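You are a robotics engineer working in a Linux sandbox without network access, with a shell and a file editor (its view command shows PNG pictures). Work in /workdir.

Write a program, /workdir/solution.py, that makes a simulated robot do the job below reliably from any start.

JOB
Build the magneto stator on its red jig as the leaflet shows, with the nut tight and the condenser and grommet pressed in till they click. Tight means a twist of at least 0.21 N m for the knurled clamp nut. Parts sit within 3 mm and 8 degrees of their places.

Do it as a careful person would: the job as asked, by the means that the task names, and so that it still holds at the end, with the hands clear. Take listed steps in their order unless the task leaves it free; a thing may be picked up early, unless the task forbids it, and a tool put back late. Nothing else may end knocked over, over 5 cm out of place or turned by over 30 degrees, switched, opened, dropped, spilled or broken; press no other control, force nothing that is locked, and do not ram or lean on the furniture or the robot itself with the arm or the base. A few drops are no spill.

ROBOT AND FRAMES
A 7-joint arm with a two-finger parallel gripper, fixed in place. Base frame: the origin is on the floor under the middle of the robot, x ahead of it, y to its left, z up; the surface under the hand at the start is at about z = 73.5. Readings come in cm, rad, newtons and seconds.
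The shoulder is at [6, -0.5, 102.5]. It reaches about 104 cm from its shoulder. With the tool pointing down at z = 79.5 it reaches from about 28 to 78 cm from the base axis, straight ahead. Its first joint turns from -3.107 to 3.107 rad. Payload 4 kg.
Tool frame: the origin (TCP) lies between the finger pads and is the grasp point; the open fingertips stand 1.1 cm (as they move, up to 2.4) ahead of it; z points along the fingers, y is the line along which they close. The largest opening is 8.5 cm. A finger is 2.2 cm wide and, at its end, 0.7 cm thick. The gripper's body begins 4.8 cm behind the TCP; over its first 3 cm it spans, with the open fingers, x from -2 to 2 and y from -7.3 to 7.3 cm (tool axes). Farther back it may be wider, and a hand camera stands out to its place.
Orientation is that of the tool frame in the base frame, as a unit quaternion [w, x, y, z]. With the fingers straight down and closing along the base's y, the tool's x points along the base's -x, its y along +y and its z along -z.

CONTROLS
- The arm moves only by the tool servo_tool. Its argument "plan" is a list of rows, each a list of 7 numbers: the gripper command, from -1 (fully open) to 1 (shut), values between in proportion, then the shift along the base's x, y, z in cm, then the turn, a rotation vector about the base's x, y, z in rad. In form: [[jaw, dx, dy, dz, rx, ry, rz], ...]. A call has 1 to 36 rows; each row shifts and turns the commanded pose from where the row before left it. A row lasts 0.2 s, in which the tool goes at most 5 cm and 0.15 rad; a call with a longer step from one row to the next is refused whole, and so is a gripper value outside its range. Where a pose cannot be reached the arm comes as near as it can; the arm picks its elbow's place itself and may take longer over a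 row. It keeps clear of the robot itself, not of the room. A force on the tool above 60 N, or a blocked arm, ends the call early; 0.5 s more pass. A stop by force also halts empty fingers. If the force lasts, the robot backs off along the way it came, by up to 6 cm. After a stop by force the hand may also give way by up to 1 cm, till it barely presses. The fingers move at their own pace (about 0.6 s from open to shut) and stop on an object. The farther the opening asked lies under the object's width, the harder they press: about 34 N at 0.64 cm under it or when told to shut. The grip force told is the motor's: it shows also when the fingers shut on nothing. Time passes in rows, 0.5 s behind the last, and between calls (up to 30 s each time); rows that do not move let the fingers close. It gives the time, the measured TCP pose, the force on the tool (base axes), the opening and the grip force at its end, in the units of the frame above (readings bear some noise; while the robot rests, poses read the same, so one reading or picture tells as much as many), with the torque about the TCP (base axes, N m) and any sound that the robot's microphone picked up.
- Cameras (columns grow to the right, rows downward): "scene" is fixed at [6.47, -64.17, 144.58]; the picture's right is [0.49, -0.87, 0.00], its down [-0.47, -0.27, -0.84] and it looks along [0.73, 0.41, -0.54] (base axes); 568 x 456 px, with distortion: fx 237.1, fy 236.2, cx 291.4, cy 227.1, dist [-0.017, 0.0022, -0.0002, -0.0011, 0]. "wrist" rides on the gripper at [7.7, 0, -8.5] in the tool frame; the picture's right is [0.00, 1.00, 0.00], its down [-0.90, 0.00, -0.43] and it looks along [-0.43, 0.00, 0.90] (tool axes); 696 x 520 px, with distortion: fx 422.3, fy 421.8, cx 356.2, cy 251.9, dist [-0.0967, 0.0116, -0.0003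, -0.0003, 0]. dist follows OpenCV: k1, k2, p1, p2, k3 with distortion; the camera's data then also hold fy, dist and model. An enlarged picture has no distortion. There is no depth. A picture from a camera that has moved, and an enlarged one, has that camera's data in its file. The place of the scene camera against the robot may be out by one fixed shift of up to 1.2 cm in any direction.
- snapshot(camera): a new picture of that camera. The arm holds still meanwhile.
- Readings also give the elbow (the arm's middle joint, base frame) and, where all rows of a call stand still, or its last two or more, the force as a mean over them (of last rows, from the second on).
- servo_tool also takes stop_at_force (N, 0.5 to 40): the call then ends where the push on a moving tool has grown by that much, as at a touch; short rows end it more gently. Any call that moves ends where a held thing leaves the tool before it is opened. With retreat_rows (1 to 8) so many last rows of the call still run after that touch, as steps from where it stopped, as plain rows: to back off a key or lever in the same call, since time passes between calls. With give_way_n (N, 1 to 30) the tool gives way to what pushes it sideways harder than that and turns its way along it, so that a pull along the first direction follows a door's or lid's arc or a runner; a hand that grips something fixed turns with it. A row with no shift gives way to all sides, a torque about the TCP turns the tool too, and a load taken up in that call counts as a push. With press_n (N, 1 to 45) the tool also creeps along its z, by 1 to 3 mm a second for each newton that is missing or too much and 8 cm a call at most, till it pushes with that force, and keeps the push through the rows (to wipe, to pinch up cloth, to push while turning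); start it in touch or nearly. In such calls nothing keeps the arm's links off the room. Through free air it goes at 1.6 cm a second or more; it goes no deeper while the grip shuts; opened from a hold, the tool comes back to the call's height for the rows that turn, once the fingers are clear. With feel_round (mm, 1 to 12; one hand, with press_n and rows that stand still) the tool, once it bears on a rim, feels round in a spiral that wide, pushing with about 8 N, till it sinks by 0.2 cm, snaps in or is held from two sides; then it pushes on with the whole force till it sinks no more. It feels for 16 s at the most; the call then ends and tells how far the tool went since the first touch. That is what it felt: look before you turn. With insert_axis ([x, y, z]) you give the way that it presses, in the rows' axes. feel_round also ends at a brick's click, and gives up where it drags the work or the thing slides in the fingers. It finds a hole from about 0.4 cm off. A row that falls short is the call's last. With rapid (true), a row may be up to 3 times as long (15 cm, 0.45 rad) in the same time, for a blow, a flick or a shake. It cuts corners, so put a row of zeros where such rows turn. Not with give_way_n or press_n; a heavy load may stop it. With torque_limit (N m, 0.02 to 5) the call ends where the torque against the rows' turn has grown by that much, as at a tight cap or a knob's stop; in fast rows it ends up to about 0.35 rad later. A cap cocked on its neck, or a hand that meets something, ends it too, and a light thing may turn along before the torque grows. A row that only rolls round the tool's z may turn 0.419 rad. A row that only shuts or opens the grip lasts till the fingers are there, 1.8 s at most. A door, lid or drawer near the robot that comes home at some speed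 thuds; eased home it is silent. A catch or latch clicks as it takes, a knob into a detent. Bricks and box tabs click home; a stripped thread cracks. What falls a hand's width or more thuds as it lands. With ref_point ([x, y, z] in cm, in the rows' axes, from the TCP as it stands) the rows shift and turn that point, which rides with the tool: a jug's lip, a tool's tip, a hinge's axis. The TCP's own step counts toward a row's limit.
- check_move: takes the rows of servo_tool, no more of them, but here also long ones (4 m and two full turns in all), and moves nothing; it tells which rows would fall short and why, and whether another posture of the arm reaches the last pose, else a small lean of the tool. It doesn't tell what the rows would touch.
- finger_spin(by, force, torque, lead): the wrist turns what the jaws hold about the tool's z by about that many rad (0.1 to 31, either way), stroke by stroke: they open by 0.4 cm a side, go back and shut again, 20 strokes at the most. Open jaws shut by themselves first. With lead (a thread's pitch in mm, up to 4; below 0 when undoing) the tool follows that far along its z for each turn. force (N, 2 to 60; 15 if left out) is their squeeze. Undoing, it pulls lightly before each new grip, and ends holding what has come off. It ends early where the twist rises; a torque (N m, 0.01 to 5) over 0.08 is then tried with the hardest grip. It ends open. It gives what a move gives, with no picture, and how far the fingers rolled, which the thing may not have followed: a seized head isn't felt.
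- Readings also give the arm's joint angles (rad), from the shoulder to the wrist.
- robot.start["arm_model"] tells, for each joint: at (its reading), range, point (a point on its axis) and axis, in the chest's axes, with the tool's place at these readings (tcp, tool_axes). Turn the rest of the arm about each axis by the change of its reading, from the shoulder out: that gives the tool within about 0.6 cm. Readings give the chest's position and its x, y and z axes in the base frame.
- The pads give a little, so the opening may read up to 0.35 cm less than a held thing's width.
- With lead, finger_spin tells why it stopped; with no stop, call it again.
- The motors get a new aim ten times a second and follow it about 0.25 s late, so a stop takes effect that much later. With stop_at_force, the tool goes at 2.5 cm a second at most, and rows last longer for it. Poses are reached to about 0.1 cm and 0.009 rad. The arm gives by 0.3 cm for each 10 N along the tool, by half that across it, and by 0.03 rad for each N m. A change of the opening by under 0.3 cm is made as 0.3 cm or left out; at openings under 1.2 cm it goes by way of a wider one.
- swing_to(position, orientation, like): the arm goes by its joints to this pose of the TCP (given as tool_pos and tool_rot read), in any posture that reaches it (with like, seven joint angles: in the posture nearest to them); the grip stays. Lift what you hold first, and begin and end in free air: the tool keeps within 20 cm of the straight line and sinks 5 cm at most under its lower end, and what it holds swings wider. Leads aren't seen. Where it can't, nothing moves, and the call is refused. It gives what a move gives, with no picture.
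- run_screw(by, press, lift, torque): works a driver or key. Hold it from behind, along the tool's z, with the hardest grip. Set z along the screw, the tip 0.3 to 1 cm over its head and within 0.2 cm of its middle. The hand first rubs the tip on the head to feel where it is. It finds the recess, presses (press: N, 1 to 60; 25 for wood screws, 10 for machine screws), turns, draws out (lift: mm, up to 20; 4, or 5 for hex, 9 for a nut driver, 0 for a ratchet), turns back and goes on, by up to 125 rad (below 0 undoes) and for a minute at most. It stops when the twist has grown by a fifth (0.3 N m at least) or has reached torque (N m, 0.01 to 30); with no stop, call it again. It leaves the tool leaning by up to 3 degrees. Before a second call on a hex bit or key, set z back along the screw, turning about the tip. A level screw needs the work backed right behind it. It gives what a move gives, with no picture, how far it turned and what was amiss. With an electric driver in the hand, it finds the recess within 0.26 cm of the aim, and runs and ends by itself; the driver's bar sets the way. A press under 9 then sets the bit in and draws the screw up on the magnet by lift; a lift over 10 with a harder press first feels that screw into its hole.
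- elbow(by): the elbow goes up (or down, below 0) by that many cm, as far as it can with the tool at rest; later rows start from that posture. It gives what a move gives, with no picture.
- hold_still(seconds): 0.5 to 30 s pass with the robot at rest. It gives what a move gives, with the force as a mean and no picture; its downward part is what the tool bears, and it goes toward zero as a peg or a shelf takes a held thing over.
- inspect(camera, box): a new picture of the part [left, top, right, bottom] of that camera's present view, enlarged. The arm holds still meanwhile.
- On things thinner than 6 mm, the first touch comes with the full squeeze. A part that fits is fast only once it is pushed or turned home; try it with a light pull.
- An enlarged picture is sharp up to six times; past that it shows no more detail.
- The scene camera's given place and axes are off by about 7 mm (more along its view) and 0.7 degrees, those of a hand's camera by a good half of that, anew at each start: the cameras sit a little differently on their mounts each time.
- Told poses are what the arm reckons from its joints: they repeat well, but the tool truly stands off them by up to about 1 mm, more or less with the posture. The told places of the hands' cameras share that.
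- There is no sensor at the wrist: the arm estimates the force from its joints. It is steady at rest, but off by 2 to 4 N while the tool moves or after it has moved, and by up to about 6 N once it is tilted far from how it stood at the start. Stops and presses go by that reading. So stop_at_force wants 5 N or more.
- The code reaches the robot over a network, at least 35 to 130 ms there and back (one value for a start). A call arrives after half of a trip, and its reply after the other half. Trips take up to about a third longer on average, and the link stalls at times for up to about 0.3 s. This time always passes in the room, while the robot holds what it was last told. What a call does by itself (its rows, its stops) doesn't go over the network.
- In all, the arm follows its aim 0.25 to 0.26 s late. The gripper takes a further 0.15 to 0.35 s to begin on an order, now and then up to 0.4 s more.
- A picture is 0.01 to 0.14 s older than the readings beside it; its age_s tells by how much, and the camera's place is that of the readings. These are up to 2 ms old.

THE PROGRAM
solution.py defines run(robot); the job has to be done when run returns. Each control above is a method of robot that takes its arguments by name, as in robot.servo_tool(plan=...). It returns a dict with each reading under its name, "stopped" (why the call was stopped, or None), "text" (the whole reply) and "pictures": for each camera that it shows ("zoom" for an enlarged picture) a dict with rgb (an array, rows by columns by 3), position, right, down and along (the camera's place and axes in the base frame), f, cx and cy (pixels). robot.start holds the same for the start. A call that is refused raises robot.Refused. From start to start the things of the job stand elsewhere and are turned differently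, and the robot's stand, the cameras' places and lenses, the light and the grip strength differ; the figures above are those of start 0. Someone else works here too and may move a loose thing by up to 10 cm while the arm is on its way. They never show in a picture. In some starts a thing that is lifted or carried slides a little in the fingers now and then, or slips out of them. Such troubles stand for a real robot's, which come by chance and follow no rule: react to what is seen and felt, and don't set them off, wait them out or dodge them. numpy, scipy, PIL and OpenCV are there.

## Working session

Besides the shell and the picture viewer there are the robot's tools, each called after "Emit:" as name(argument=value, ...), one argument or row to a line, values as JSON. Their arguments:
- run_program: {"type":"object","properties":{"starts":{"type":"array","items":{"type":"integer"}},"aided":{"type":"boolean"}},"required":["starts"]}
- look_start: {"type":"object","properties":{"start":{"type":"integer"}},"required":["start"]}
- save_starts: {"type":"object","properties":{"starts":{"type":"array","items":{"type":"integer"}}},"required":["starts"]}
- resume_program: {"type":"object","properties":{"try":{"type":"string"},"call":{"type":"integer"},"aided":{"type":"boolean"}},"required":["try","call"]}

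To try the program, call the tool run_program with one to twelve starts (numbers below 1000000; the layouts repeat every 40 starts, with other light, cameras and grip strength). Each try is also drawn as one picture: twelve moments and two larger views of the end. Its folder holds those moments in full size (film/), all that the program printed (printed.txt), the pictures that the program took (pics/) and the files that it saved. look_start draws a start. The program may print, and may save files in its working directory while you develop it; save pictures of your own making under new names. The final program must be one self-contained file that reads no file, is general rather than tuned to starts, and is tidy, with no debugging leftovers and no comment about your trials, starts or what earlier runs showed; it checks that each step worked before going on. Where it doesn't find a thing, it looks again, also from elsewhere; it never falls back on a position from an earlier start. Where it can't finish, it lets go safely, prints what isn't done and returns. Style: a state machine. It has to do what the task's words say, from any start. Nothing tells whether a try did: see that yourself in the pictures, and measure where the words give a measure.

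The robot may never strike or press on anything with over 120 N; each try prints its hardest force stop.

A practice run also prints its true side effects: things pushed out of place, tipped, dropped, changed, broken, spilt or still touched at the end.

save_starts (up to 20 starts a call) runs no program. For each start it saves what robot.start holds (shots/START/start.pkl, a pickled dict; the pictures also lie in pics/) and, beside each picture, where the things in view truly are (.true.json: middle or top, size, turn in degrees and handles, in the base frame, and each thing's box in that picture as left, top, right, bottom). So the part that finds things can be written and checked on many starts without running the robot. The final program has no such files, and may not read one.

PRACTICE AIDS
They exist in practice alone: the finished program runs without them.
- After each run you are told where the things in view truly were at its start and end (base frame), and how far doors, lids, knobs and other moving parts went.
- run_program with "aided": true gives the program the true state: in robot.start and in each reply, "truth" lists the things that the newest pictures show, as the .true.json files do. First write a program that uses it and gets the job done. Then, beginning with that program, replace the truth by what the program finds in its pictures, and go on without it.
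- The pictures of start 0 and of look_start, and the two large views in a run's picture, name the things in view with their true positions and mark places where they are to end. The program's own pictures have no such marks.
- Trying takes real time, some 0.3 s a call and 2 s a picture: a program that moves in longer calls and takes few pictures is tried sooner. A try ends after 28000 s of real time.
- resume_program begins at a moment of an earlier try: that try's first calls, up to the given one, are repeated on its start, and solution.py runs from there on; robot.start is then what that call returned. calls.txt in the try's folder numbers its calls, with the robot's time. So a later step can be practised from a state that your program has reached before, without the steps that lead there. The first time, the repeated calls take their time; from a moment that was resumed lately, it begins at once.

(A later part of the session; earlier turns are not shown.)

```bash
cd /workdir && cat src/00_head.py src/10_geo.py src/20_things.py
```

```text
import math
from collections import Counter
from contextlib import suppress
from functools import cached_property, lru_cache
from itertools import product

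import cv2
import numpy as np
from scipy.spatial.transform import Rotation

PI = np.pi
cv2.setNumThreads(1)
# ---------------------------------------------------------------- frames (4 x 4, cm and rad)

EX, EY, EZ = np.eye(3)


def frame(pos=(0, 0, 0), turn=(0, 0, 0)):
    T = np.eye(4)
    T[:3, :3] = cv2.Rodrigues(np.array(turn, float))[0]
    T[:3, 3] = pos
    return T


def shift(x=0.0, y=0.0, z=0.0):
    return frame((x, y, z))


def rot_x(a):
    return frame(turn=(a, 0, 0))


def rot_y(a):
    return frame(turn=(0, a, 0))


def rot_z(a):
    return frame(turn=(0, 0, a))


SPINS = [rot_z(k * PI / 12) for k in range(24)]


def inv(T):
    return np.linalg.inv(T)


def apply(T, pts):
    return np.asarray(pts, float) @ T[:3, :3].T + T[:3, 3]


def turn_of(T):
    return Rotation.from_matrix(T[:3, :3]).as_rotvec()


def moved(T, by):
    return frame(by) @ T


def turned(T, turn, about=None):
    """T turned by a rotation vector in outer axes, about a point (its origin if left out)."""
    about = T[:3, 3] if about is None else np.asarray(about)
    return frame(about, turn) @ frame(-about) @ T


def norm(v):
    return np.linalg.norm(v, axis=-1)


def unit(v):
    return v / np.maximum(norm(v), 1e-12)[..., None]


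def cross(a, b):
    return np.array([a[1] * b[2] - a[2] * b[1], a[2] * b[0] - a[0] * b[2], a[0] * b[1] - a[1] * b[0]])


def wrap(a):
    return (a + PI) % (2 * PI) - PI


def turn_between(a, b):
    """The shortest rotation vector that takes direction a to direction b."""
    axis = np.cross(a, b)
    if norm(axis) < 1e-9:
        axis = np.cross(a, EX if abs(a[0]) < 0.9 else EY)
    return unit(axis) * np.arctan2(norm(np.cross(a, b)), np.dot(a, b))


def stepped(pose, step):
    return pose @ frame(step[:3], step[3:])


def step_between(a, b):
    change = inv(a) @ b
    return np.r_[change[:3, 3], turn_of(change)]


def gap(A, B):
    """Distance and angle between two frames."""
    return norm(A[:3, 3] - B[:3, 3]), norm(turn_of(inv(A) @ B))


# ---------------------------------------------------------------- solid models

def circle(r, n=None):
    """An outline: the directions of its sides' normals and their distances from the middle."""
    n = n or (64 if r > 3 else 32 if r > 0.5 else 20)
    return np.arange(n) * 2 * PI / n, np.full(n, r * (1 - (PI / n) ** 2 / 6))


def hexagon(flats):
    return (np.arange(6) + 0.5) * PI / 3, np.full(6, flats / 2)


def rect(a, b, r=0.0):
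    ang = np.arange(20 if r else 4) * 2 * PI / (20 if r else 4)
    return ang, np.abs(np.cos(ang)) * (a / 2 - r) + np.abs(np.sin(ang)) * (b / 2 - r) + r


class Loft:
    """A convex solid: an outline swept along z through rings (z, inset), less convex holes."""

    def __init__(self, stuff, outline, rings, at=None, holes=(), edged=True):
        self.stuff, self.holes, self.edged = stuff, holes, edged
        at = np.eye(4) if at is None else at
        rings = np.array([r if isinstance(r, tuple) else (r, 0.0) for r in rings], float)
        ang, dist = outline
        side = np.c_[np.cos(ang), np.sin(ang)]
        pairs = np.stack([np.roll(side, 1, 0), side], 1)
        verts = []
        for z, inset in rings:
            xy = np.linalg.solve(pairs, (np.c_[np.roll(dist, 1), dist] - inset)[..., None])[..., 0]
            verts.append(np.c_[xy, np.full(len(xy), z)])
        bands = [unit(np.c_[side * dz, np.full(len(side), di)]) for dz, di in np.diff(rings, axis=0)]
        self.verts = apply(at, np.array(verts))
        self.bands = np.array(bands) @ at[:3, :3].T
        self.axis = at[:3, 2]
        self.normals = np.vstack([*self.bands, -self.axis, self.axis])
        corners = self.verts.reshape(-1, 3)
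        self.offsets = (corners @ self.normals.T).max(0)
        self.middle = (corners.min(0) + corners.max(0)) / 2
        self.radius = norm(corners - self.middle).max()

    def edges(self):
        """Rows of both ends of each edge and the normals of the two faces that meet there."""
        cap = np.tile(self.axis, (self.verts.shape[1], 1))
        faces = [-cap, *self.bands, cap]
        rows = [np.hstack([v, np.roll(v, -1, 0), faces[k], faces[k + 1]])
                for k, v in enumerate(self.verts)]
        rows += [np.hstack([self.verts[k], self.verts[k + 1], np.roll(b, 1, 0), b])
                 for k, b in enumerate(self.bands)]
        return np.vstack(rows)

    def span(self, eye, rays, grow=0.0):
        """Where each ray from the eye enters and leaves the convex hull."""
        speed = rays @ self.normals.T
        speed[np.abs(speed) < 1e-9] = 1e-9
        t = (self.offsets + grow - self.normals @ eye) / speed
        return np.where(speed < 0, t, -1e9).max(1), np.where(speed > 0, t, 1e9).min(1)

    def hit(self, eye, rays, shrink=0.0):
        """How far along each unit ray the solid is met (inf: it is missed)."""
        out = np.full(len(rays), np.inf)
        to = self.middle - eye
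        near = np.flatnonzero(to @ to - (rays @ to) ** 2 < self.radius ** 2)
        if len(near):
            first, last = self.span(eye, rays[near], -shrink)
            for hole in self.holes:
                begin, end = hole.span(eye, rays[near], shrink + 1e-4)
                first = np.where((begin <= first) & (first < end), end, first)
            out[near] = np.where((first < last) & (first > 0), first, np.inf)
        return out

    def distance(self, pts):
        """A lower bound of each point's distance from the convex hull, below 0 inside it."""
        return (pts @ self.normals.T - self.offsets).max(-1)


class Model:
    """A rigid thing made of lofts, with points sampled along its edges."""

    def __init__(self, lofts, pitch=0.1, marks=()):
        self.lofts = lofts
        self.corners = np.vstack([s.verts.reshape(-1, 3) for s in lofts])
        self.middle = (self.corners.min(0) + self.corners.max(0)) / 2
        self.radius = norm(self.corners - self.middle).max()
        rows = [s.edges() for s in lofts if s.edged]
        rows += [h.edges() for s in lofts for h in s.holes if h.edged]
        for outline, at in marks:
            flat = Loft(None, outline, [-1, 0], at).edges()
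            rows.append(flat[len(outline[0]):2 * len(outline[0])])
        a, b, left, right = np.split(np.vstack(rows), 4, axis=1)
        count = np.ceil(norm(b - a) / pitch - 0.013).astype(int)
        k = np.repeat(np.arange(len(a)), count)
        part = (np.concatenate([np.arange(n) for n in count]) + 0.5) / count[k]
        self.pts = a[k] + (b - a)[k] * part[:, None]
        self.along = unit(b - a)[k]
        self.length = norm(b - a)[k] / count[k]
        self.left, self.right = left[k], right[k]
        self.sharp = (self.left * self.right).sum(1) < np.cos(np.radians(28))

    def cast(self, eye, rays, shrink=0.0):
        """Depth of each ray's first hit, and the number of the loft that it meets."""
        depth = np.array([s.hit(eye, rays, shrink) for s in self.lofts])
        return depth.min(0), depth.argmin(0)

    @cached_property
    def skin(self):
        """Evenly spread surface points: places, normals, areas and the numbers of their lofts."""
        rng, hits = np.random.default_rng(0), []
        for way in unit(rng.standard_normal((60, 3))):
            spots = np.cross(way, rng.standard_normal((250, 3)))
            spots = unit(spots) * np.sqrt(rng.random((250, 1))) * self.radius
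            eye = self.middle + way * 200
            rays = unit(self.middle + spots - eye)
            depth, loft = self.cast(eye, rays)
            met = np.isfinite(depth)
            hits.append(np.c_[eye + rays[met] * depth[met, None], loft[met]])
        hits, rows = np.vstack(hits), []
        for k, loft in enumerate(self.lofts):
            pts = hits[hits[:, 3] == k, :3]
            pts = pts[loft.distance(pts) > -0.01]
            away, owner, chosen = np.full(len(pts), np.inf), np.zeros(len(pts), int), []
            for n in range(min(len(pts), 6 + 150 * len(pts) // len(hits))):
                chosen.append(pts[away.argmax()])
                new = norm(pts - chosen[-1])
                owner[new < away], away = n, np.minimum(away, new)
            for point, count in zip(chosen, np.bincount(owner) * max(1, 0.03 * len(hits) / (len(pts) + 1))):
                normal = loft.normals[(loft.normals @ point - loft.offsets).argmax()]
                rows.append([*point, *normal, count * 4 * PI * self.radius ** 2 / (60 * 250), k])
        rows = np.array(rows, np.float32)
        return rows[:, :3], rows[:, 3:6], rows[:, 6], rows[:, 7].astype(int)

    def hides(self, eye, pts, margin=0.0):
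        """Which points lie behind this thing, as seen from the eye."""
        to = pts - eye
        return self.cast(eye, unit(to), 0.004 - margin)[0] < norm(to) - 0.02

    def seen_edges(self, eye):
        """Numbers of the edge points that show: creases and the silhouette."""
        to = eye - self.pts
        rim = ((to * self.left).sum(1) > 0) != ((to * self.right).sum(1) > 0)
        idx = np.flatnonzero(self.sharp | rim)
        return idx[~self.hides(eye, self.pts[idx])]


# ---------------------------------------------------------------- the things of the job (cm)

def disc(stuff, r, rings, at=None, holes=(), edged=True):
    return Loft(stuff, circle(r), rings, at, holes, edged)


def box(stuff, a, b, rings, at=None, r=0.0, holes=(), edged=True):
    return Loft(stuff, rect(a, b, r), rings, at, holes, edged)


def hex_hole(top, edged=True):
    return Loft(None, hexagon(1.85), [0, top], edged=edged)


# The jig's frame: on the post's axis, on top of the grey disc, with the white triangle at -x.
TABLE_TOP = 73.5
BOARD_Z, TABLE_Z, STUD_TOP = -3.2, -4.2, 5.2
TRIANGLE = shift(-4.62, 0, -1.2)
GROMMET_SEAT, CONDENSER_SEAT = shift(-3.0, 5.196), shift(3.0, -5.196)
POLES = [rot_z(PI / 6 + k * PI / 3) for k in range(6)]
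ALONG_X = rot_y(PI / 2)

JIG = Model([box('red', 11.17, 11.17, [-3.0, -1.22], r=1.2),
             disc('iron', 3.6, [-1.22, 0]),
             Loft('steel', hexagon(1.8), [0, 2.45, (3.18, 0.44)]),
             disc('steel', 0.4, [3.18, 5.0, (STUD_TOP, 0.09)]),
             disc('brass', 0.245, [0, 0.4, (0.58, 0.08)], shift(-2.8))], 0.15,
            marks=[((np.radians([0, 120, 240]), np.full(3, 0.43)), TRIANGLE)])


BOARD = Model([box('board', 27, 64, [TABLE_Z, BOARD_Z], shift(2))], 0.5)
RACK_HOLES = [shift(5, -11 - 3.6 * k, -2.85) for k in range(6)]
FIXTURES = Model([box('beech', 2.18, 20.17, [BOARD_Z, -1.6], shift(5, -20),
                      holes=[disc(None, 0.245, [0, 1.25], at) for at in RACK_HOLES]),
                  box('beech', 2.2, 2.2, [BOARD_Z, -2.3], shift(11.5, -28.5)),
                  box('beech', 2.0, 2.0, [BOARD_Z, -2.4], shift(-6.5, 27.5))], 0.3)

# Room that the test rig, its leads and the rag take up beside the board.
CLUTTER = Model([box(None, 30, 22, [TABLE_Z, -2.8], shift(22.5, -49.2)),
                 box(None, 28, 20, [TABLE_Z, 3], shift(22.5, -50.5)),
                 box(None, 12, 21, [TABLE_Z, 22], shift(32, -49.5)),
                 box(None, 24, 18, [TABLE_Z, -2], shift(-4, -51)),
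                 box(None, 28, 21, [TABLE_Z, 8], shift(1, 48.5))], 30)

# The leaflet's frame: on the table, in the middle of its lower edge; it leans back along x.
LEAFLET = Model([box('paper', 0.02, 42, [0, 30], shift(z=0.33) @ rot_y(0.52))], 0.4)
LEAFLET_STAND = Model([box('paper', 20, 42.4, [-0.2, 30.2], shift(-0.15, 0, 0.33) @ rot_y(0.52) @ shift(10))], 9)


def plate_model():
    pins = [shift(-6.12, y) for y in (-0.6, 0.6)] + [shift(6.12, y) for y in (-0.9, 0.9)]
    holes = [hex_hole(0.3, False), disc(None, 0.37, [0, 0.3], shift(-2.8)),
             disc(None, 0.53, [0, 0.3], GROMMET_SEAT, edged=False)]
    return Model([disc('alu', 7.2, [0, 0.3], holes=holes),
                  disc('alu', 1.8, [0.3, 1.2], holes=[hex_hole(1.2)]),
                  disc('alu', 0.83, [0.3, 0.6], GROMMET_SEAT, [disc(None, 0.53, [0, 0.6], GROMMET_SEAT)]),
                  disc('alu', 1.04, [0.3, 0.97], CONDENSER_SEAT, [disc(None, 0.87, [0.3, 0.97], CONDENSER_SEAT)]),
                  *[disc('steel', 0.185, [0.3, 1.0, (1.15, 0.07)], at) for at in pins],
                  disc('blue', 0.5, [0.3, 0.305], shift(0, 6.4)),
                  disc('green', 0.5, [0.3, 0.305], shift(0, -6.4))], 0.15)


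def core_model():
    poles = [box('iron', 1.0, 1.39, [2.65, 5.22, (5.51, 0.13)], at @ shift(z=0.5) @ ALONG_X,
                 holes=[disc(None, 0.215, [0, 1], at @ shift(4.91))]) for at in POLES]
    return Model([Loft('iron', hexagon(5.3), [0, 1], holes=[hex_hole(1, False)]),
                  disc('iron', 1.6, [1, 2], holes=[hex_hole(2)]), *poles], 0.12)


def coil_model(wire):
    bore, tunnel = (box(None, 1.11, 1.51, [-0.75, 0.75], ALONG_X, edged=e) for e in (True, False))
    return Model([box('black', 2.2, 2.8, [-0.75, -0.66], ALONG_X, 0.43, [bore]),
                  box('black', 2.2, 2.8, [0.66, 0.75], ALONG_X, 0.43, [tunnel]),
                  box(wire, 2.0, 2.6, [-0.66, 0.66], ALONG_X, 0.5, [tunnel], edged=False)])


def block_model(stuff, length, height, r, pitch, top):
    holes = [disc(None, 0.233, [0, height], shift(0, y)) for y in (-pitch, pitch)]
    return Model([box(stuff, 1.29, length, [0, height], r=r, holes=holes), top], 0.07)


def pinch(z, width, a, b, turn=np.eye(4)):
    """Two faces to hold: a tool frame between them, their distance and their half sizes in it."""
    return shift(z=z) @ turn @ rot_y(PI), width, a, b


class Kind:
    """A kind of part; its z axis points up when it is built in.

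    rests: (the part's axis that points down, quarter turns from upright) for each way it can lie;
    same: turns about its middle that leave it the same, besides any about z for a round part;
    body: the number of the loft that the fingers hold.
    """

    def __init__(self, name, model, pinches, rests, same=(), is_round=False, body=0):
        self.name, self.model, self.pinches, self.is_round = name, model, pinches, is_round
        self.same = [turned(np.eye(4), turn, model.middle) for turn in [(0, 0, 0), *same]]
        self.rests, self.body = rests, model.lofts[body]
        self.is_wide = model.radius > 4

    def ways_to_lie(self, down):
        """All of its rests; a round part is rolled so that its side faces along down."""
        spin = rot_z(np.arctan2(down[1], down[0]) * self.is_round)
        ways = [((spin @ same)[:3, :3] @ axis, flips) for axis, flips in self.rests for same in self.same]
        return [way for k, way in enumerate(ways) if all(way[0] @ axis < 0.9 for axis, _ in ways[:k])]

    def rest_near(self, down):
        return max(self.ways_to_lie(down), key=lambda way: way[0] @ down)


UPRIGHT, ON_SIDE, ON_END, INVERTED = (-EZ, 0), (EX, 1), (EY, 1), (EZ, 2)
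LEANING = unit(np.array([0.86, 0, -0.51]))
HALF_TURNS = PI * np.eye(3)
ACROSS_X, ACROSS_Z = rot_z(PI / 2), rot_x(PI / 2)

PLATE = Kind('back plate', plate_model(), [pinch(0.75, 3.6, 0, 0.45)], [UPRIGHT], body=1)
CORE = Kind('core', core_model(), [pinch(1.5, 3.2, 0, 0.5)], [UPRIGHT],
            [k * PI / 3 * EZ for k in range(1, 6)], body=1)
WASHER = Kind('washer', Model([disc('steel', 1.39, [0, 0.4], holes=[disc(None, 0.48, [0, 0.4])])]),
              [pinch(0.2, 2.78, 0, 0.2)], [UPRIGHT], HALF_TURNS[:1], True)
NUT = Kind('nut', Model([disc('brass', 1.465, [(0.3, 0.06), 0.37, 1.34, (1.4, 0.06)],
                              holes=[disc(None, 0.43, [0.3, 1.4])]),
                         disc('brass', 1.01, [0, 0.3], holes=[disc(None, 0.52, [0, 0.3])])]),
           [pinch(0.87, 3.0, 0, 0.5), pinch(0.7, 1.4, 0.75, 0.75, ACROSS_Z)],
           [UPRIGHT, ON_SIDE, INVERTED], is_round=True)
BLUE_COIL, GREEN_COIL, COPPER_COIL = COILS = [
    Kind(wire + ' coil', coil_model(wire),
         [pinch(0, 2.8, 0.72, 0.75), pinch(0, 1.5, 1.2, 1.0, ACROSS_X), pinch(0, 2.2, 0.72, 1.05, ACROSS_Z)],
         [UPRIGHT, ON_SIDE, ON_END], HALF_TURNS, body=2) for wire in ('blue', 'green', 'copper')]
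PEG = Kind('peg', Model([disc('white', 0.2, [(0, 0.04), 0.1, 1.25]),
                         disc('white', 0.6, [1.25, 2.08, (2.2, 0.07)])], 0.07),
           [pinch(1.7, 1.2, 0, 0.43), pinch(1.1, 2.2, 0.15, 0.15, ACROSS_Z)], [UPRIGHT, ON_SIDE, INVERTED], is_round=True, body=1)
TERMINAL = Kind('terminal block',
                block_model('yellow', 2.39, 1.3, 0.2, 0.6, box('brass', 0.8, 0.1, [1.3, 1.9])),
                [pinch(0.65, 1.29, 1.0, 0.62, ACROSS_X), pinch(0.65, 2.39, 0.45, 0.62),
                 pinch(0.95, 1.9, 0.4, 0.2, ACROSS_Z)],
                [UPRIGHT, ON_SIDE, ON_END], HALF_TURNS[2:])
PICKUP = Kind('pickup', block_model('black', 2.79, 1.4, 0.3, 0.9, disc('steel', 0.3, [1.4, 1.48])),
              [pinch(0.7, 1.29, 1.1, 0.67, ACROSS_X), pinch(0.7, 2.79, 0.35, 0.67),
               pinch(0.74, 1.48, 0.3, 0.3, ACROSS_Z)],
              [UPRIGHT, ON_SIDE, ON_END, INVERTED], HALF_TURNS[2:])
GROMMET = Kind('grommet', Model([disc('black', 0.5, [(0, 0.09), 0.18, 0.63]),
                                 disc('black', 0.85, [(0.63, 0.09), 0.75, 1.45, (1.55, 0.09)],
                                      holes=[disc(None, 0.25, [0.9, 1.55])])], 0.07),
               [pinch(1.1, 1.7, 0, 0.35), pinch(0.775, 1.55, 0.3, 0.3, ACROSS_Z)],
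               [UPRIGHT, ON_SIDE, INVERTED], is_round=True, body=1)
CONDENSER = Kind('condenser', Model([disc('chrome', 0.8, [(0, 0.12), 0.1, 2.48, (2.58, 0.12)]),
                                     disc('red', 0.65, [2.58, 2.63]),
                                     disc('brass', 0.15, [2.63, 3.0])], 0.08),
                 [pinch(1.7, 1.6, 0, 0.75), pinch(1.5, 3.0, 0.2, 0.2, ACROSS_Z)], [UPRIGHT, ON_SIDE], is_round=True)
KINDS = [PLATE, CORE, WASHER, NUT, *COILS, PEG, TERMINAL, PICKUP, GROMMET, CONDENSER]


class Part:
    """A part and its pose. One found in pictures also has a score for the find, the share of its
    edges that showed, the number of views, and the kinds that it might be as well."""

    score, support, views, rivals = np.inf, 1.0, 2, ()

    def __init__(self, kind, pose):
        self.kind, self.pose = kind, pose

    @property
    def middle(self):
        return apply(self.pose, self.kind.model.middle)

    @property
    def flips(self):
        """The quarter turns that it takes to set the part upright."""
        return self.kind.rest_near(-self.pose[2, :3])[1]

    @property
    def solid(self):
        return self.kind.model, self.pose

    def takes_in(self, point):
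        point = apply(inv(self.pose), point)
        return min(loft.distance(point) for loft in self.kind.model.lofts) < 0.3

    def like(self, pose):
        """Of the poses in which the part looks as it does now, the one nearest to the given one."""
        options = [self.pose @ same for same in self.kind.same]
        if self.kind.is_round:
            spins = [(inv(T) @ pose)[:2, :2] for T in options]
            options = [T @ rot_z(np.arctan2(s[1, 0] - s[0, 1], s[0, 0] + s[1, 1]))
                       for T, s in zip(options, spins)]
        return min(options, key=lambda T: gap(T, pose)[1])

    def miss(self, pose):
        """How far the part's middle and its axes are from that pose."""
        return norm(self.middle - apply(pose, self.kind.model.middle)), gap(self.like(pose), pose)[1]


class Seat(Part):
    """A part's place on its carrier.

    The part goes in along way (in its own axes) and is engaged for the last run of it. It is let
    go with spare left to go, where the fingers have no room for the rest; the hand may lean by
    tilt. A seat is tried once its part has been put in, locked once that has clicked or is
    tight, and filled once it has been checked.
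    """

    def __init__(self, kind, carrier, at, run, spare=0.0, way=-EZ, tilt=0.2):
        self.kind, self.carrier, self.at = kind, carrier, at
        self.tried = self.locked = self.filled = False
        self.run, self.spare, self.own_way, self.tilt = run, spare, way, tilt

    @property
    def pose(self):
        return self.carrier.pose @ self.at

    @pose.setter
    def pose(self, pose):
        self.at = inv(self.carrier.pose) @ pose

    @property
    def way(self):
        return self.pose[:3, :3] @ self.own_way

    def short(self, part):
        """How far the part still has to go in."""
        return (self.middle - part.middle) @ self.way

    def aside(self, part):
        return norm(part.middle - self.middle + self.short(part) * self.way)

    def engages(self, part):
        """Whether the part is somewhere on its way in."""
        return self.short(part) < self.run + 0.3 and self.aside(part) < 0.8

    def takes(self, part):
        """Whether the part is far enough in to be let go."""
        return self.short(part) < min(self.spare + 0.45, self.run - 0.25) and self.aside(part) < 0.3


def leaflet_steps(jig):
    """The seats in the order in which the leaflet fills them."""
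    plate = Seat(PLATE, jig, shift(), STUD_TOP, tilt=0.4)
    core = Seat(CORE, jig, shift(z=1.2), STUD_TOP - 1.2, tilt=0.4)
    coils = zip([BLUE_COIL, GREEN_COIL] + 4 * [COPPER_COIL], [POLES[k] for k in (1, 4, 0, 2, 3, 5)])
    return [plate, core, Seat(WASHER, core, shift(z=2.0), 2.0, 0.2),
            Seat(NUT, core, shift(z=2.4), 1.6, 0.7, tilt=0.03),
            *[Seat(kind, core, pole @ shift(3.4, 0, 0.5), 2.85, 1.3, -EX) for kind, pole in coils],
            *[Seat(PEG, core, pole @ shift(4.91, 0, -0.25), 1.25, 0.35) for pole in POLES],
            Seat(TERMINAL, plate, shift(-6.12, 0, 0.3), 0.9),
            Seat(PICKUP, plate, shift(6.12, 0, 0.3), 0.9),
            Seat(GROMMET, plate, GROMMET_SEAT @ shift(z=-0.03), 0.63),
            Seat(CONDENSER, plate, CONDENSER_SEAT @ shift(z=0.3), 0.6)]


# ---------------------------------------------------------------- the hand, in the tool's frame

OPEN = 8.5
CAMERA = frame((7.69, 0, -8.48), (0, -0.4448, 0)) @ rot_z(PI / 2)


def tip(width):
    """How far the fingertips stand ahead of the TCP at this opening."""
    return np.sqrt(5.715 ** 2 - (width / 2 - 0.5) ** 2) - 3.2


def finger_frames(width):
    """For each finger: the middle of its tip's inner edge, with y pointing outward."""
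    return [rot_z(a) @ shift(0, width / 2, tip(width)) for a in (0, PI)]


def finger_model():
    ang = np.r_[np.arange(9) * PI / 8, 1.5 * PI]
    outline = ang, np.r_[np.abs(np.cos(ang[:9])) * 0.68 - np.sin(ang[:9]) * 0.4 + 0.4, 3.74]
    across = rot_x(PI / 2)
    return Model([Loft('black', outline, [-0.155, 0], across),
                  Loft('pad', outline, [-0.667, -0.155], across),
                  box('black', 1.3, 0.72, [-5, -1.1, (-0.6, 0.1)], shift(0, 1.02), edged=False),
                  box('black', 3.9, 2.9, [-9, -3.9], shift(0, 1.6), edged=False)], 0.08)


FINGER = finger_model()


def shell(xs, ys, zs, pitch):
    """Points on the faces of a box."""
    axes = [np.linspace(a, b, int(np.ceil((b - a) / pitch)) + 1) for a, b in (xs, ys, zs)]
    pts = np.stack(np.meshgrid(*axes), -1).reshape(-1, 3)
    return pts[((pts == pts.min(0)) | (pts == pts.max(0))).any(1)]


HAND_BODY = np.vstack([shell((-2, 2), (-7.2, 7.2), (-8.5, -4.8), 1.4),
                       shell((-5.5, 3.9), (-2, 2), (-10.5, -6.5), 1.4),
                       shell((6.6, 9.6), (-1.4, 1.4), (-11, -8.1), 1.4),
                       shell((3.5, 9.6), (-3, 3), (-14, -11), 1.5),
                       *[np.c_[r * np.cos(np.arange(16) * PI / 8), r * np.sin(np.arange(16) * PI / 8), [z] * 16]
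                         for r, z in [(3.9, -8), (3.9, -10), *[(4.8, z) for z in range(-12, -38, -3)]]]])


@lru_cache(maxsize=64)
def finger_points(width, play):
    """Points on the room that the fingers take up from this opening to one wider by play a side."""
    back = [(x, np.interp(z, (0.5, 1.1, 4.9), (1.15, 1.4, 3.15)) + play, -z)
            for x in (-0.7, -0.35, 0, 0.35, 0.7) for z in np.arange(0.5, 5, 0.3)]
    pts = np.vstack([shell((-1.1, 1.1), (0.05, 0.72 + play), (-1.6, 0), 0.45),
                     shell((-1.1, 1.1), (0.05, 0.72 + play), (-3.8, -2.1), 0.75), back,
                     shell((-1.95, 1.95), (0.2, 3 + play), (-5, -3.9), 1.1)])
    return np.vstack([apply(at, pts) for at in finger_frames(width)])
```

```bash
cd /workdir && cat src/30_arm.py src/40_see.py
```

```text
# ---------------------------------------------------------------- the arm

DOWN = rot_y(PI)
MOST_TILT = 1.06
UPPER_ARM, FOREARM, HAND_LENGTH = 42.08, 31.43, 30.95


def upright(pos, yaw, lean=(0, 0, 0)):
    """A tool pose with the fingers down, turned by yaw and then leaned by a rotation vector."""
    return frame(pos, lean) @ rot_z(yaw) @ DOWN


def yaw_and_lean(T):
    lean = turn_between(-EZ, T[:3, 2])
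    flat = turned(T, -lean)
    return np.arctan2(-flat[1, 0], -flat[0, 0]), lean


def tilt_of(T):
    return np.arccos(np.clip(-T[2, 2], -1, 1))


class Arm:
    """Moves the tool, and keeps the newest readings and the pose that the motors aim at."""

    def __init__(self, robot):
        self.robot, self.asked, self.clicked = robot, OPEN, False
        joints = np.array(robot.start['arm_model']['point']) + robot.start['chest position']
        self.shoulder = np.r_[joints[0, :2], joints[1, 2]]
        self.read(robot.start)

    def read(self, reply):
        w, x, y, z = reply['tool_rot']
        self.pose = self.aim = frame(reply['tool_pos'], Rotation.from_quat([x, y, z, w]).as_rotvec())
        self.width = float(reply['grip_width'])
        self.force = np.array(reply['contact_force'], float)
        self.joints = reply['joint angles']
        roll = self.joints[6] + PI
        self.roll = roll + wrap(self.posture(self.pose)[3] - roll)
        self.stopped = reply['stopped']
        heard = reply.get('heard', '')
        self.clicked = (self.clicked or 'snap' in heard or 'click' in heard) and 'pop' not in heard
        return not self.stopped

    def call(self, control, **arguments):
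        return self.read(getattr(self.robot, control)(**arguments))

    def posture(self, T):
        """With the elbow up: the wrist's distance, its bend, its twist and its roll (0 to 2 pi)."""
        x, z = T[:3, 0], T[:3, 2]
        to = T[:3, 3] - HAND_LENGTH * z - self.shoulder
        far = math.hypot(*to)
        along = to / far
        side = np.array([-to[1], to[0], 0]) / math.hypot(*to[:2])
        foot = (UPPER_ARM ** 2 - FOREARM ** 2 + far ** 2) / (2 * far)
        fore = (far - foot) * along - math.sqrt(max(UPPER_ARM ** 2 - foot ** 2, 0)) * cross(along, side)
        hinge = cross(fore, z)
        size = math.hypot(*hinge) + 1e-9
        return (far, math.atan2(size, fore @ z), math.acos(side @ hinge / size),
                math.atan2(-x @ hinge, x @ cross(hinge, z)) % (2 * PI))

    def reaches(self, T):
        far, bend, twist, _ = self.posture(T)
        return 26 < far < 71.7 and 0.1 + 0.25 * twist < bend < 1.95 and twist < 1.8

    def passes(self, T):
        far, bend, twist, _ = self.posture(T)
        return 25 < far < 72.7 and 0.05 + 0.15 * twist < bend < 2.0 and twist < 1.9

    def awkward(self, T):
        """Grows as the pose nears the end of the last joint's range, or a stretched arm or wrist."""
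        far, bend, _, roll = self.posture(T)
        return 5 * max(abs(roll - PI) - 2.8, 0) + 0.3 * max(far - 68, 0) + 5 * max(0.6 - bend, 0)

    def roll_to(self, goal, roll):
        """The roll with which to arrive at the goal from this roll, and the effort of it."""
        end = self.posture(goal)[3]
        return min(((abs(e - roll) + 12 * max(abs(e - PI) - 2.95, 0), e)
                    for e in (end - 2 * PI, end, end + 2 * PI)))[::-1]

    def effort(self, goal):
        return self.roll_to(goal, self.roll)[1]

    def between(self, start, roll, goal):
        """The straight way to the goal that the last joint can follow, and the angle turned on it."""
        (yaw0, lean0), (yaw1, lean1) = yaw_and_lean(start), yaw_and_lean(goal)
        a, b = start[:3, 3], goal[:3, 3]
        bearings = [np.arctan2(*(p - self.shoulder)[1::-1]) for p in (a, b)]
        swing = self.roll_to(goal, roll)[0] - roll + bearings[1] - bearings[0]
        swing += wrap(yaw1 - yaw0 - swing)
        return (lambda s: upright(a + (b - a) * s, yaw0 + swing * s, lean0 + (lean1 - lean0) * s),
                np.hypot(swing, 1.2 * norm(lean1 - lean0)))

    def path(self, goals, state=None, step=4.6):
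        """Poses, a row apart, that lead through the goals."""
        (pose, roll), poses = state or (self.aim, self.roll), []
        for goal in goals:
            way, angle = self.between(pose, roll, goal)
            rows = max(gap(pose, goal)[0] / step, angle / 0.13)
            speeds = np.r_[0.5, np.ones(int(np.ceil(rows)) - 1), 0.5] if rows > 0.5 else np.ones(1)
            poses += [way(s) for s in np.cumsum(speeds) / speeds.sum()]
            pose, roll = goal, self.roll_to(goal, roll)[0]
        return poses

    def follow(self, poses, **options):
        """Runs through the poses; False if the move was stopped."""
        jaw = float(np.clip(1 - 2 * self.asked / OPEN, -1, 1))
        for k in range(0, len(poses), 36):
            some = poses[k:k + 36]
            rows = [[jaw, *np.r_[b[:3, 3] - a[:3, 3], turn_of(b @ inv(a))].round(5).tolist()]
                    for a, b in zip([self.aim, *some], some)]
            if not self.call('servo_tool', plan=rows, **options):
                return False
            off = step_between(some[-1], self.pose)
            if norm(off[:3]) < 0.25 and norm(off[3:]) < 0.03 and 'press_n' not in options:
                self.aim = stepped(some[-1], off * 0.2 * (norm(self.force) < 5))
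        return True

    def move(self, *goals, step=4.6, **options):
        return self.follow(self.path(goals, step=step), **options)

    def face_front(self):
        """Swings the arm round if its shoulder faces backward, where the first joint soon runs out."""
        bearing = np.arctan2(*(self.pose[:3, 3] - self.shoulder)[1::-1])
        if abs(self.joints[0] - bearing) > PI / 2:
            x, y, z, w = Rotation.from_matrix(self.pose[:3, :3]).as_quat()
            self.call('swing_to', position=self.pose[:3, 3].tolist(), orientation=[w, x, y, z],
                      like=[bearing, 0.4, 0, 1.4, 0, 1.3, self.posture(self.pose)[3] - PI])

    def creep(self, goal, force=6, step=0.12):
        """Moves slowly; returns whether something was met on the way."""
        return not self.move(goal, step=step, stop_at_force=force)

    def grip(self, width):
        """Opens or shuts the fingers to that width; 0 squeezes."""
        self.asked = width
        self.follow([self.aim])

    def feel(self):
        """Feels round for the hole that the held part bears beside, and pushes it down into it."""
        self.follow([self.aim] * 2, press_n=10, feel_round=2, insert_axis=[0, 0, -1])

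    def bear_down(self, force):
        """Keeps up a push straight down. A loaded arm gives outward, so it is aimed a little inward."""
        way = unit(0.25 * unit((self.shoulder - self.pose[:3, 3]) * (1, 1, 0)) - EZ)
        return self.follow([self.aim] * 4, press_n=force, insert_axis=way.tolist())

    def meets_twist(self, torque):
        """Whether a short, slow turn to the right meets that much torque."""
        self.follow([turned(self.aim, -0.02 * k * EZ) for k in range(1, 19)], torque_limit=torque)
        return 'torque' in str(self.stopped)


# ---------------------------------------------------------------- pictures and edge fitting

def camera_pose(picture):
    axes = np.array([picture['right'], picture['down'], picture['along']], float).T
    return frame(picture['position'], Rotation.from_matrix(axes).as_rotvec())


def sample(image, uv):
    """The image's values at pixel places of shape (rows, columns, 2)."""
    uv = uv.astype(np.float32)
    return cv2.remap(image, uv[..., 0], uv[..., 1], cv2.INTER_LINEAR, borderMode=cv2.BORDER_REPLICATE)


class View:
    """A picture without distortion, with the camera's pose and the hand's as it was taken."""

    def __init__(self, picture, pose, tool=None, width=OPEN):
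        self.rgb, self.f = picture['rgb'], picture['f']
        self.centre = np.array([picture['cx'], picture['cy']])
        self.size = np.array(self.rgb.shape[1::-1])
        self.pose, self.tool, self.width = pose, tool, width

    @cached_property
    def smooth(self):
        return cv2.GaussianBlur(self.rgb.astype(np.float32), (0, 0), 1.0)

    @property
    def eye(self):
        return self.pose[:3, 3]

    def fingers(self):
        return [(FINGER, self.tool @ at) for at in finger_frames(self.width)]

    def pixels(self, pts):
        q = apply(inv(self.pose), pts)
        return q[..., :2] / np.maximum(q[..., 2:], 0.1) * self.f + self.centre

    def rays(self, uv):
        flat = (np.asarray(uv, float) - self.centre) / self.f
        return unit(np.concatenate([flat, np.ones_like(flat[..., :1])], -1)) @ self.pose[:3, :3].T

    def ground(self, uv, z):
        """Where the rays through these pixels meet the level z."""
        rays = self.rays(uv)
        return self.eye + rays * (z - self.eye[2]) / np.minimum(rays[..., 2:], -1e-3)

    def inside(self, uv, margin=3):
        return ((uv > margin) & (uv < self.size - 1 - margin)).all(-1)

    def scale(self, point):
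        """Pixels for each cm at that point."""
        return self.f / max((point - self.eye) @ self.pose[:3, 2], 1.0)

    def clear(self, pts, others, margin=0.03):
        """Which points are in the picture and not behind one of the (model, pose) pairs."""
        free = self.inside(self.pixels(pts))
        for model, pose in others:
            back = inv(pose)
            free[free] = ~model.hides(apply(back, self.eye), apply(back, pts[free]), margin)
        return free


class Edges:
    """The picture's edges within reach (pixels) of a model's, sought along their normals."""

    def __init__(self, view, model, pose, reach, others):
        idx = model.seen_edges(apply(inv(pose), view.eye))
        idx = idx[view.clear(apply(pose, model.pts[idx]), others)]
        self.idx, p = idx, model.pts[idx]
        A = inv(view.pose) @ pose
        q, run = apply(A, p), model.along[idx] @ A[:3, :3].T
        flat, zoom = q[:, :2] / q[:, 2:], view.f / q[:, 2:]
        tangent = (run[:, :2] - flat * run[:, 2:]) * zoom
        self.length = model.length[idx] * norm(tangent) / zoom[:, 0]
        self.weight = np.minimum(model.length[idx] * norm(tangent) / 8, 1)
        tangent = unit(tangent)
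        normal = np.c_[-tangent[:, 1], tangent[:, 0]]
        pull = (np.c_[normal, -(normal * flat).sum(1)] * zoom) @ A[:3, :3]
        self.jacobian = np.c_[pull, np.cross(p, pull)]
        self.uv = flat * view.f + view.centre
        self.offset, self.strength = self.search(view.smooth, self.uv, normal, tangent, reach)

    @staticmethod
    def search(image, uv, normal, tangent, reach):
        """Places and strengths (0 to 1) of the steps in each profile."""
        if not len(uv):
            return np.zeros((0, 1)), np.zeros((0, 1))
        steps = np.arange(-int(reach) - 2, int(reach) + 3.0)
        line = uv[:, None] + normal[:, None] * steps[:, None]
        profile = sum(sample(image, line + tangent[:, None] * s) for s in (-1.5, 0, 1.5)) / 3
        change = (profile[:, 2:] - profile[:, :-2]) / 2
        slope, contrast = norm(change), norm(change / (profile[:, 1:-1] + 20))[:, 1:-1]
        before, here, after = slope[:, :-2], slope[:, 1:-1], slope[:, 2:]
        bulge = np.maximum(2 * here - before - after, 1e-9)
        sharp = np.maximum(contrast - 0.015, 0) * ((here > before) & (here >= after))
        return steps[2:-2] + np.clip((after - before) / (2 * bulge), -0.5, 0.5), sharp / (sharp + 0.05)

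    def match(self, step, spread):
        miss = self.offset - (self.jacobian @ step)[:, None]
        score = self.strength * np.exp(-0.5 * (miss / spread) ** 2)
        best = np.arange(len(score)), score.argmax(1)
        return self.offset[best], score[best]

    def votes(self, steps, spread):
        """How well the edges match after each of many steps."""
        some = slice(None, None, len(self.uv) // 200 + 1)
        count = self.strength.shape[1]
        near = np.exp(-0.5 * (np.subtract.outer(np.arange(count), np.arange(count)) / spread) ** 2)
        table = (self.strength[some, :, None] * near).astype(np.float32).max(1, initial=0)
        table = np.pad(table, ((0, 0), (1, 1))) * self.weight[some, None] * some.step
        at = np.clip(self.jacobian[some] @ steps.T + count // 2 + 1.5, 0, count + 1).astype(int)
        return np.take_along_axis(table, at, 1).sum(0)

    def terms(self, step, spread):
        """Normal equations for the model's shift and turn, in its own axes."""
        offset, score = self.match(step, spread)
        weighted = self.jacobian.T * (self.weight * score / max(spread, 1) ** 2)
        return weighted @ self.jacobian, weighted @ offset


def carried(T):
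    """Maps a small shift and turn in T's outer axes to the same in its own axes."""
    back = inv(T)
    R = back[:3, :3]
    return np.block([[R, np.cross(back[:3, 3], R.T).T], [np.zeros((3, 3)), R]])


def trust(pose, about, shifts, turns):
    """How firmly a pose is held, given its spread along and round the axes of the frame about."""
    to = carried(inv(pose) @ about)
    spread = np.r_[np.broadcast_to(shifts, 3), np.broadcast_to(turns, 3)]
    return to.T @ np.diag(spread ** -2.0) @ to


def best_step(sights, held, home, wide):
    """The step that draws the edges onto the pictures', against the pull (held, home) of the guess.

    A sight is (edges, reach in pixels, map from the step to its model's own step). A wide
    search first lets a cloud of trial steps close in on the best match.
    """
    step = np.zeros(len(held))
    if wide:
        rng, root = np.random.default_rng(0), np.linalg.cholesky(inv(held))
        best = step[None]
        for size, blur in ((1.0, 0.12), (0.4, 0.08), (0.15, 0.05), (0.06, 0.03)):
            steps = best[rng.integers(len(best), size=700)]
            steps = np.vstack([best, steps + size * rng.standard_normal(steps.shape) @ root.T])
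            votes = sum(e.votes(steps @ chain.T, max(reach * blur, 1.2)) for e, reach, chain in sights)
            best = steps[np.argsort(-votes + 0.5 * ((steps @ held) * steps).sum(1))[:int(4 + 30 * size)]]
        step = best[0]
    for part in (0.08, 0.05) if wide else (0.5, 0.35, 0.25, 0.17):
        matrix, vector = held, home
        for edges, reach, chain in sights:
            a, b = edges.terms(chain @ step, max(reach * part, 1.2))
            matrix, vector = matrix + chain.T @ a @ chain, vector + chain.T @ b
        step = np.linalg.solve(matrix, vector)
    return step


class Fit:
    """A model's pose, drawn onto the edges in some views from a guess that is off by up to reach."""

    def __init__(self, views, model, pose, reach, others=(), held=None):
        guess, middle = pose, pose @ frame(model.middle)
        held = trust(pose, middle, reach / 2, reach / 2 / model.radius) if held is None else held
        scales = [v.scale(middle[:3, 3]) for v in views]
        while True:
            pixels = reach * max(scales)
            sights = [(Edges(v, model, pose, max(reach * s, 3), [*v.fingers(), *others]),
                       max(reach * s, 3), np.eye(6)) for v, s in zip(views, scales)]
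            wide = pixels > 8 and pose is guess
            step = best_step(sights, held, held @ step_between(pose, guess), wide)
            pose, reach = stepped(pose, step), reach / (4 if wide else 2.5)
            if pixels <= 4:
                break
        self.pose, self.edges = pose, [sight[0] for sight in sights]
        self.scores = [e.match(step, 1.5)[1] for e in self.edges]
        length, score = np.concatenate([e.length for e in self.edges]), np.concatenate(self.scores)
        self.seen = length.sum()
        self.support = (length * (score > 0.15)).sum() / max(self.seen, 1e-6)


class Eyes:
    """The hand's camera: takes enlarged pictures and knows where it truly sits on the hand."""

    def __init__(self, arm):
        self.arm, self.lens = arm, arm.robot.start['pictures']['wrist']
        self.mount = CAMERA
        self.bias = camera_pose(self.lens)[:3, 3] - (arm.pose @ CAMERA)[:3, 3]

    def snap(self, point=None, radius=0.0):
        """A view that takes in the radius round the point, or all that the camera sees."""
        size = np.array(self.lens['rgb'].shape[1::-1], float)
        middle, half = size / 2, size / 2
        if point is not None:
            q = apply(inv(self.arm.pose @ self.mount), point)
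            flat = q[:2] / q[2]
            middle = flat * (1 + self.lens['dist'][0] * (flat @ flat)) * self.lens['f']
            half = half * np.clip(radius / q[2] * self.lens['f'] / half[1], 1 / 6, 1)
            middle = np.clip(middle + (self.lens['cx'], self.lens['cy']), half, size - half)
        box = [int(round(v)) for v in (*(middle - half), *(middle + half))]
        picture = self.arm.robot.inspect(camera='wrist', box=box)['pictures']['zoom']
        tool = moved(camera_pose(picture), -self.bias) @ inv(CAMERA)
        return View(picture, tool @ self.mount, tool, self.arm.width)

    def viewpoint(self, point, yaw, distance, slant, side=0.0):
        """The tool pose that sees the point from that distance, slant from above and off to one side."""
        eye = point + distance * apply(rot_z(yaw), unit(np.array([-np.sin(slant), side, np.cos(slant)])))
        tool = upright((0, 0, 0), yaw) @ rot_y(-max(slant - 0.55, 0))
        return moved(tool, eye - (tool @ self.mount)[:3, 3])

    def calibrate(self, views, finger_views, jig):
        """Finds the camera's mount from views of the jig and the fingers; returns the jig's pose."""
        held = np.diag(np.r_[[0.4] * 3, [0.008] * 3, [2] * 3, 0.002, 0.002, 0.2] ** -2.0)
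        matrix, vector = held.copy(), np.zeros(12)
        for view in views:
            alone = Fit([view], JIG, jig, 1.5, held=trust(jig, jig, 0.6, (0.012, 0.012, 0.04)))
            chain = np.c_[-carried(inv(view.pose) @ jig), np.eye(6)]
            weighted = chain.T @ trust(jig, jig, 0.06, 0.005) * alone.support ** 4
            matrix, vector = matrix + weighted @ chain, vector + weighted @ step_between(jig, alone.pose)
        step = np.linalg.solve(matrix, vector)
        jig = self.remount(step, jig, views + finger_views)

        def sights(things, reach):
            return [(Edges(v, model, pose, max(reach * v.scale(pose[:3, 3]), 3), others),
                     max(reach * v.scale(pose[:3, 3]), 3),
                     np.c_[-carried(inv(v.pose) @ pose), np.eye(6) * (model is JIG)])
                    for v, model, pose, others in things]

        fingers = [(v, *finger, ()) for v in finger_views for finger in v.fingers()]
        loose = matrix / 9
        jig = self.remount(best_step(sights(fingers, 0.45), loose, np.zeros(12), True), jig,
                           views + finger_views)
        for reach in (0.15, 0.08, 0.04, 0.03):
            home = held @ np.r_[step_between(self.mount, CAMERA), 0, 0, 0, -jig[2, 1], jig[2, 0], 0]
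            both = sights([(v, JIG, jig, v.fingers()) for v in views], 2 * reach)
            both += sights(fingers, min(reach, 0.05))
            jig = self.remount(best_step(both, held, home, False), jig, views + finger_views)
        return jig

    def remount(self, step, jig, views):
        self.mount = stepped(self.mount, step[:6])
        for view in views:
            view.pose = view.tool @ self.mount
        return stepped(jig, step[6:])
```

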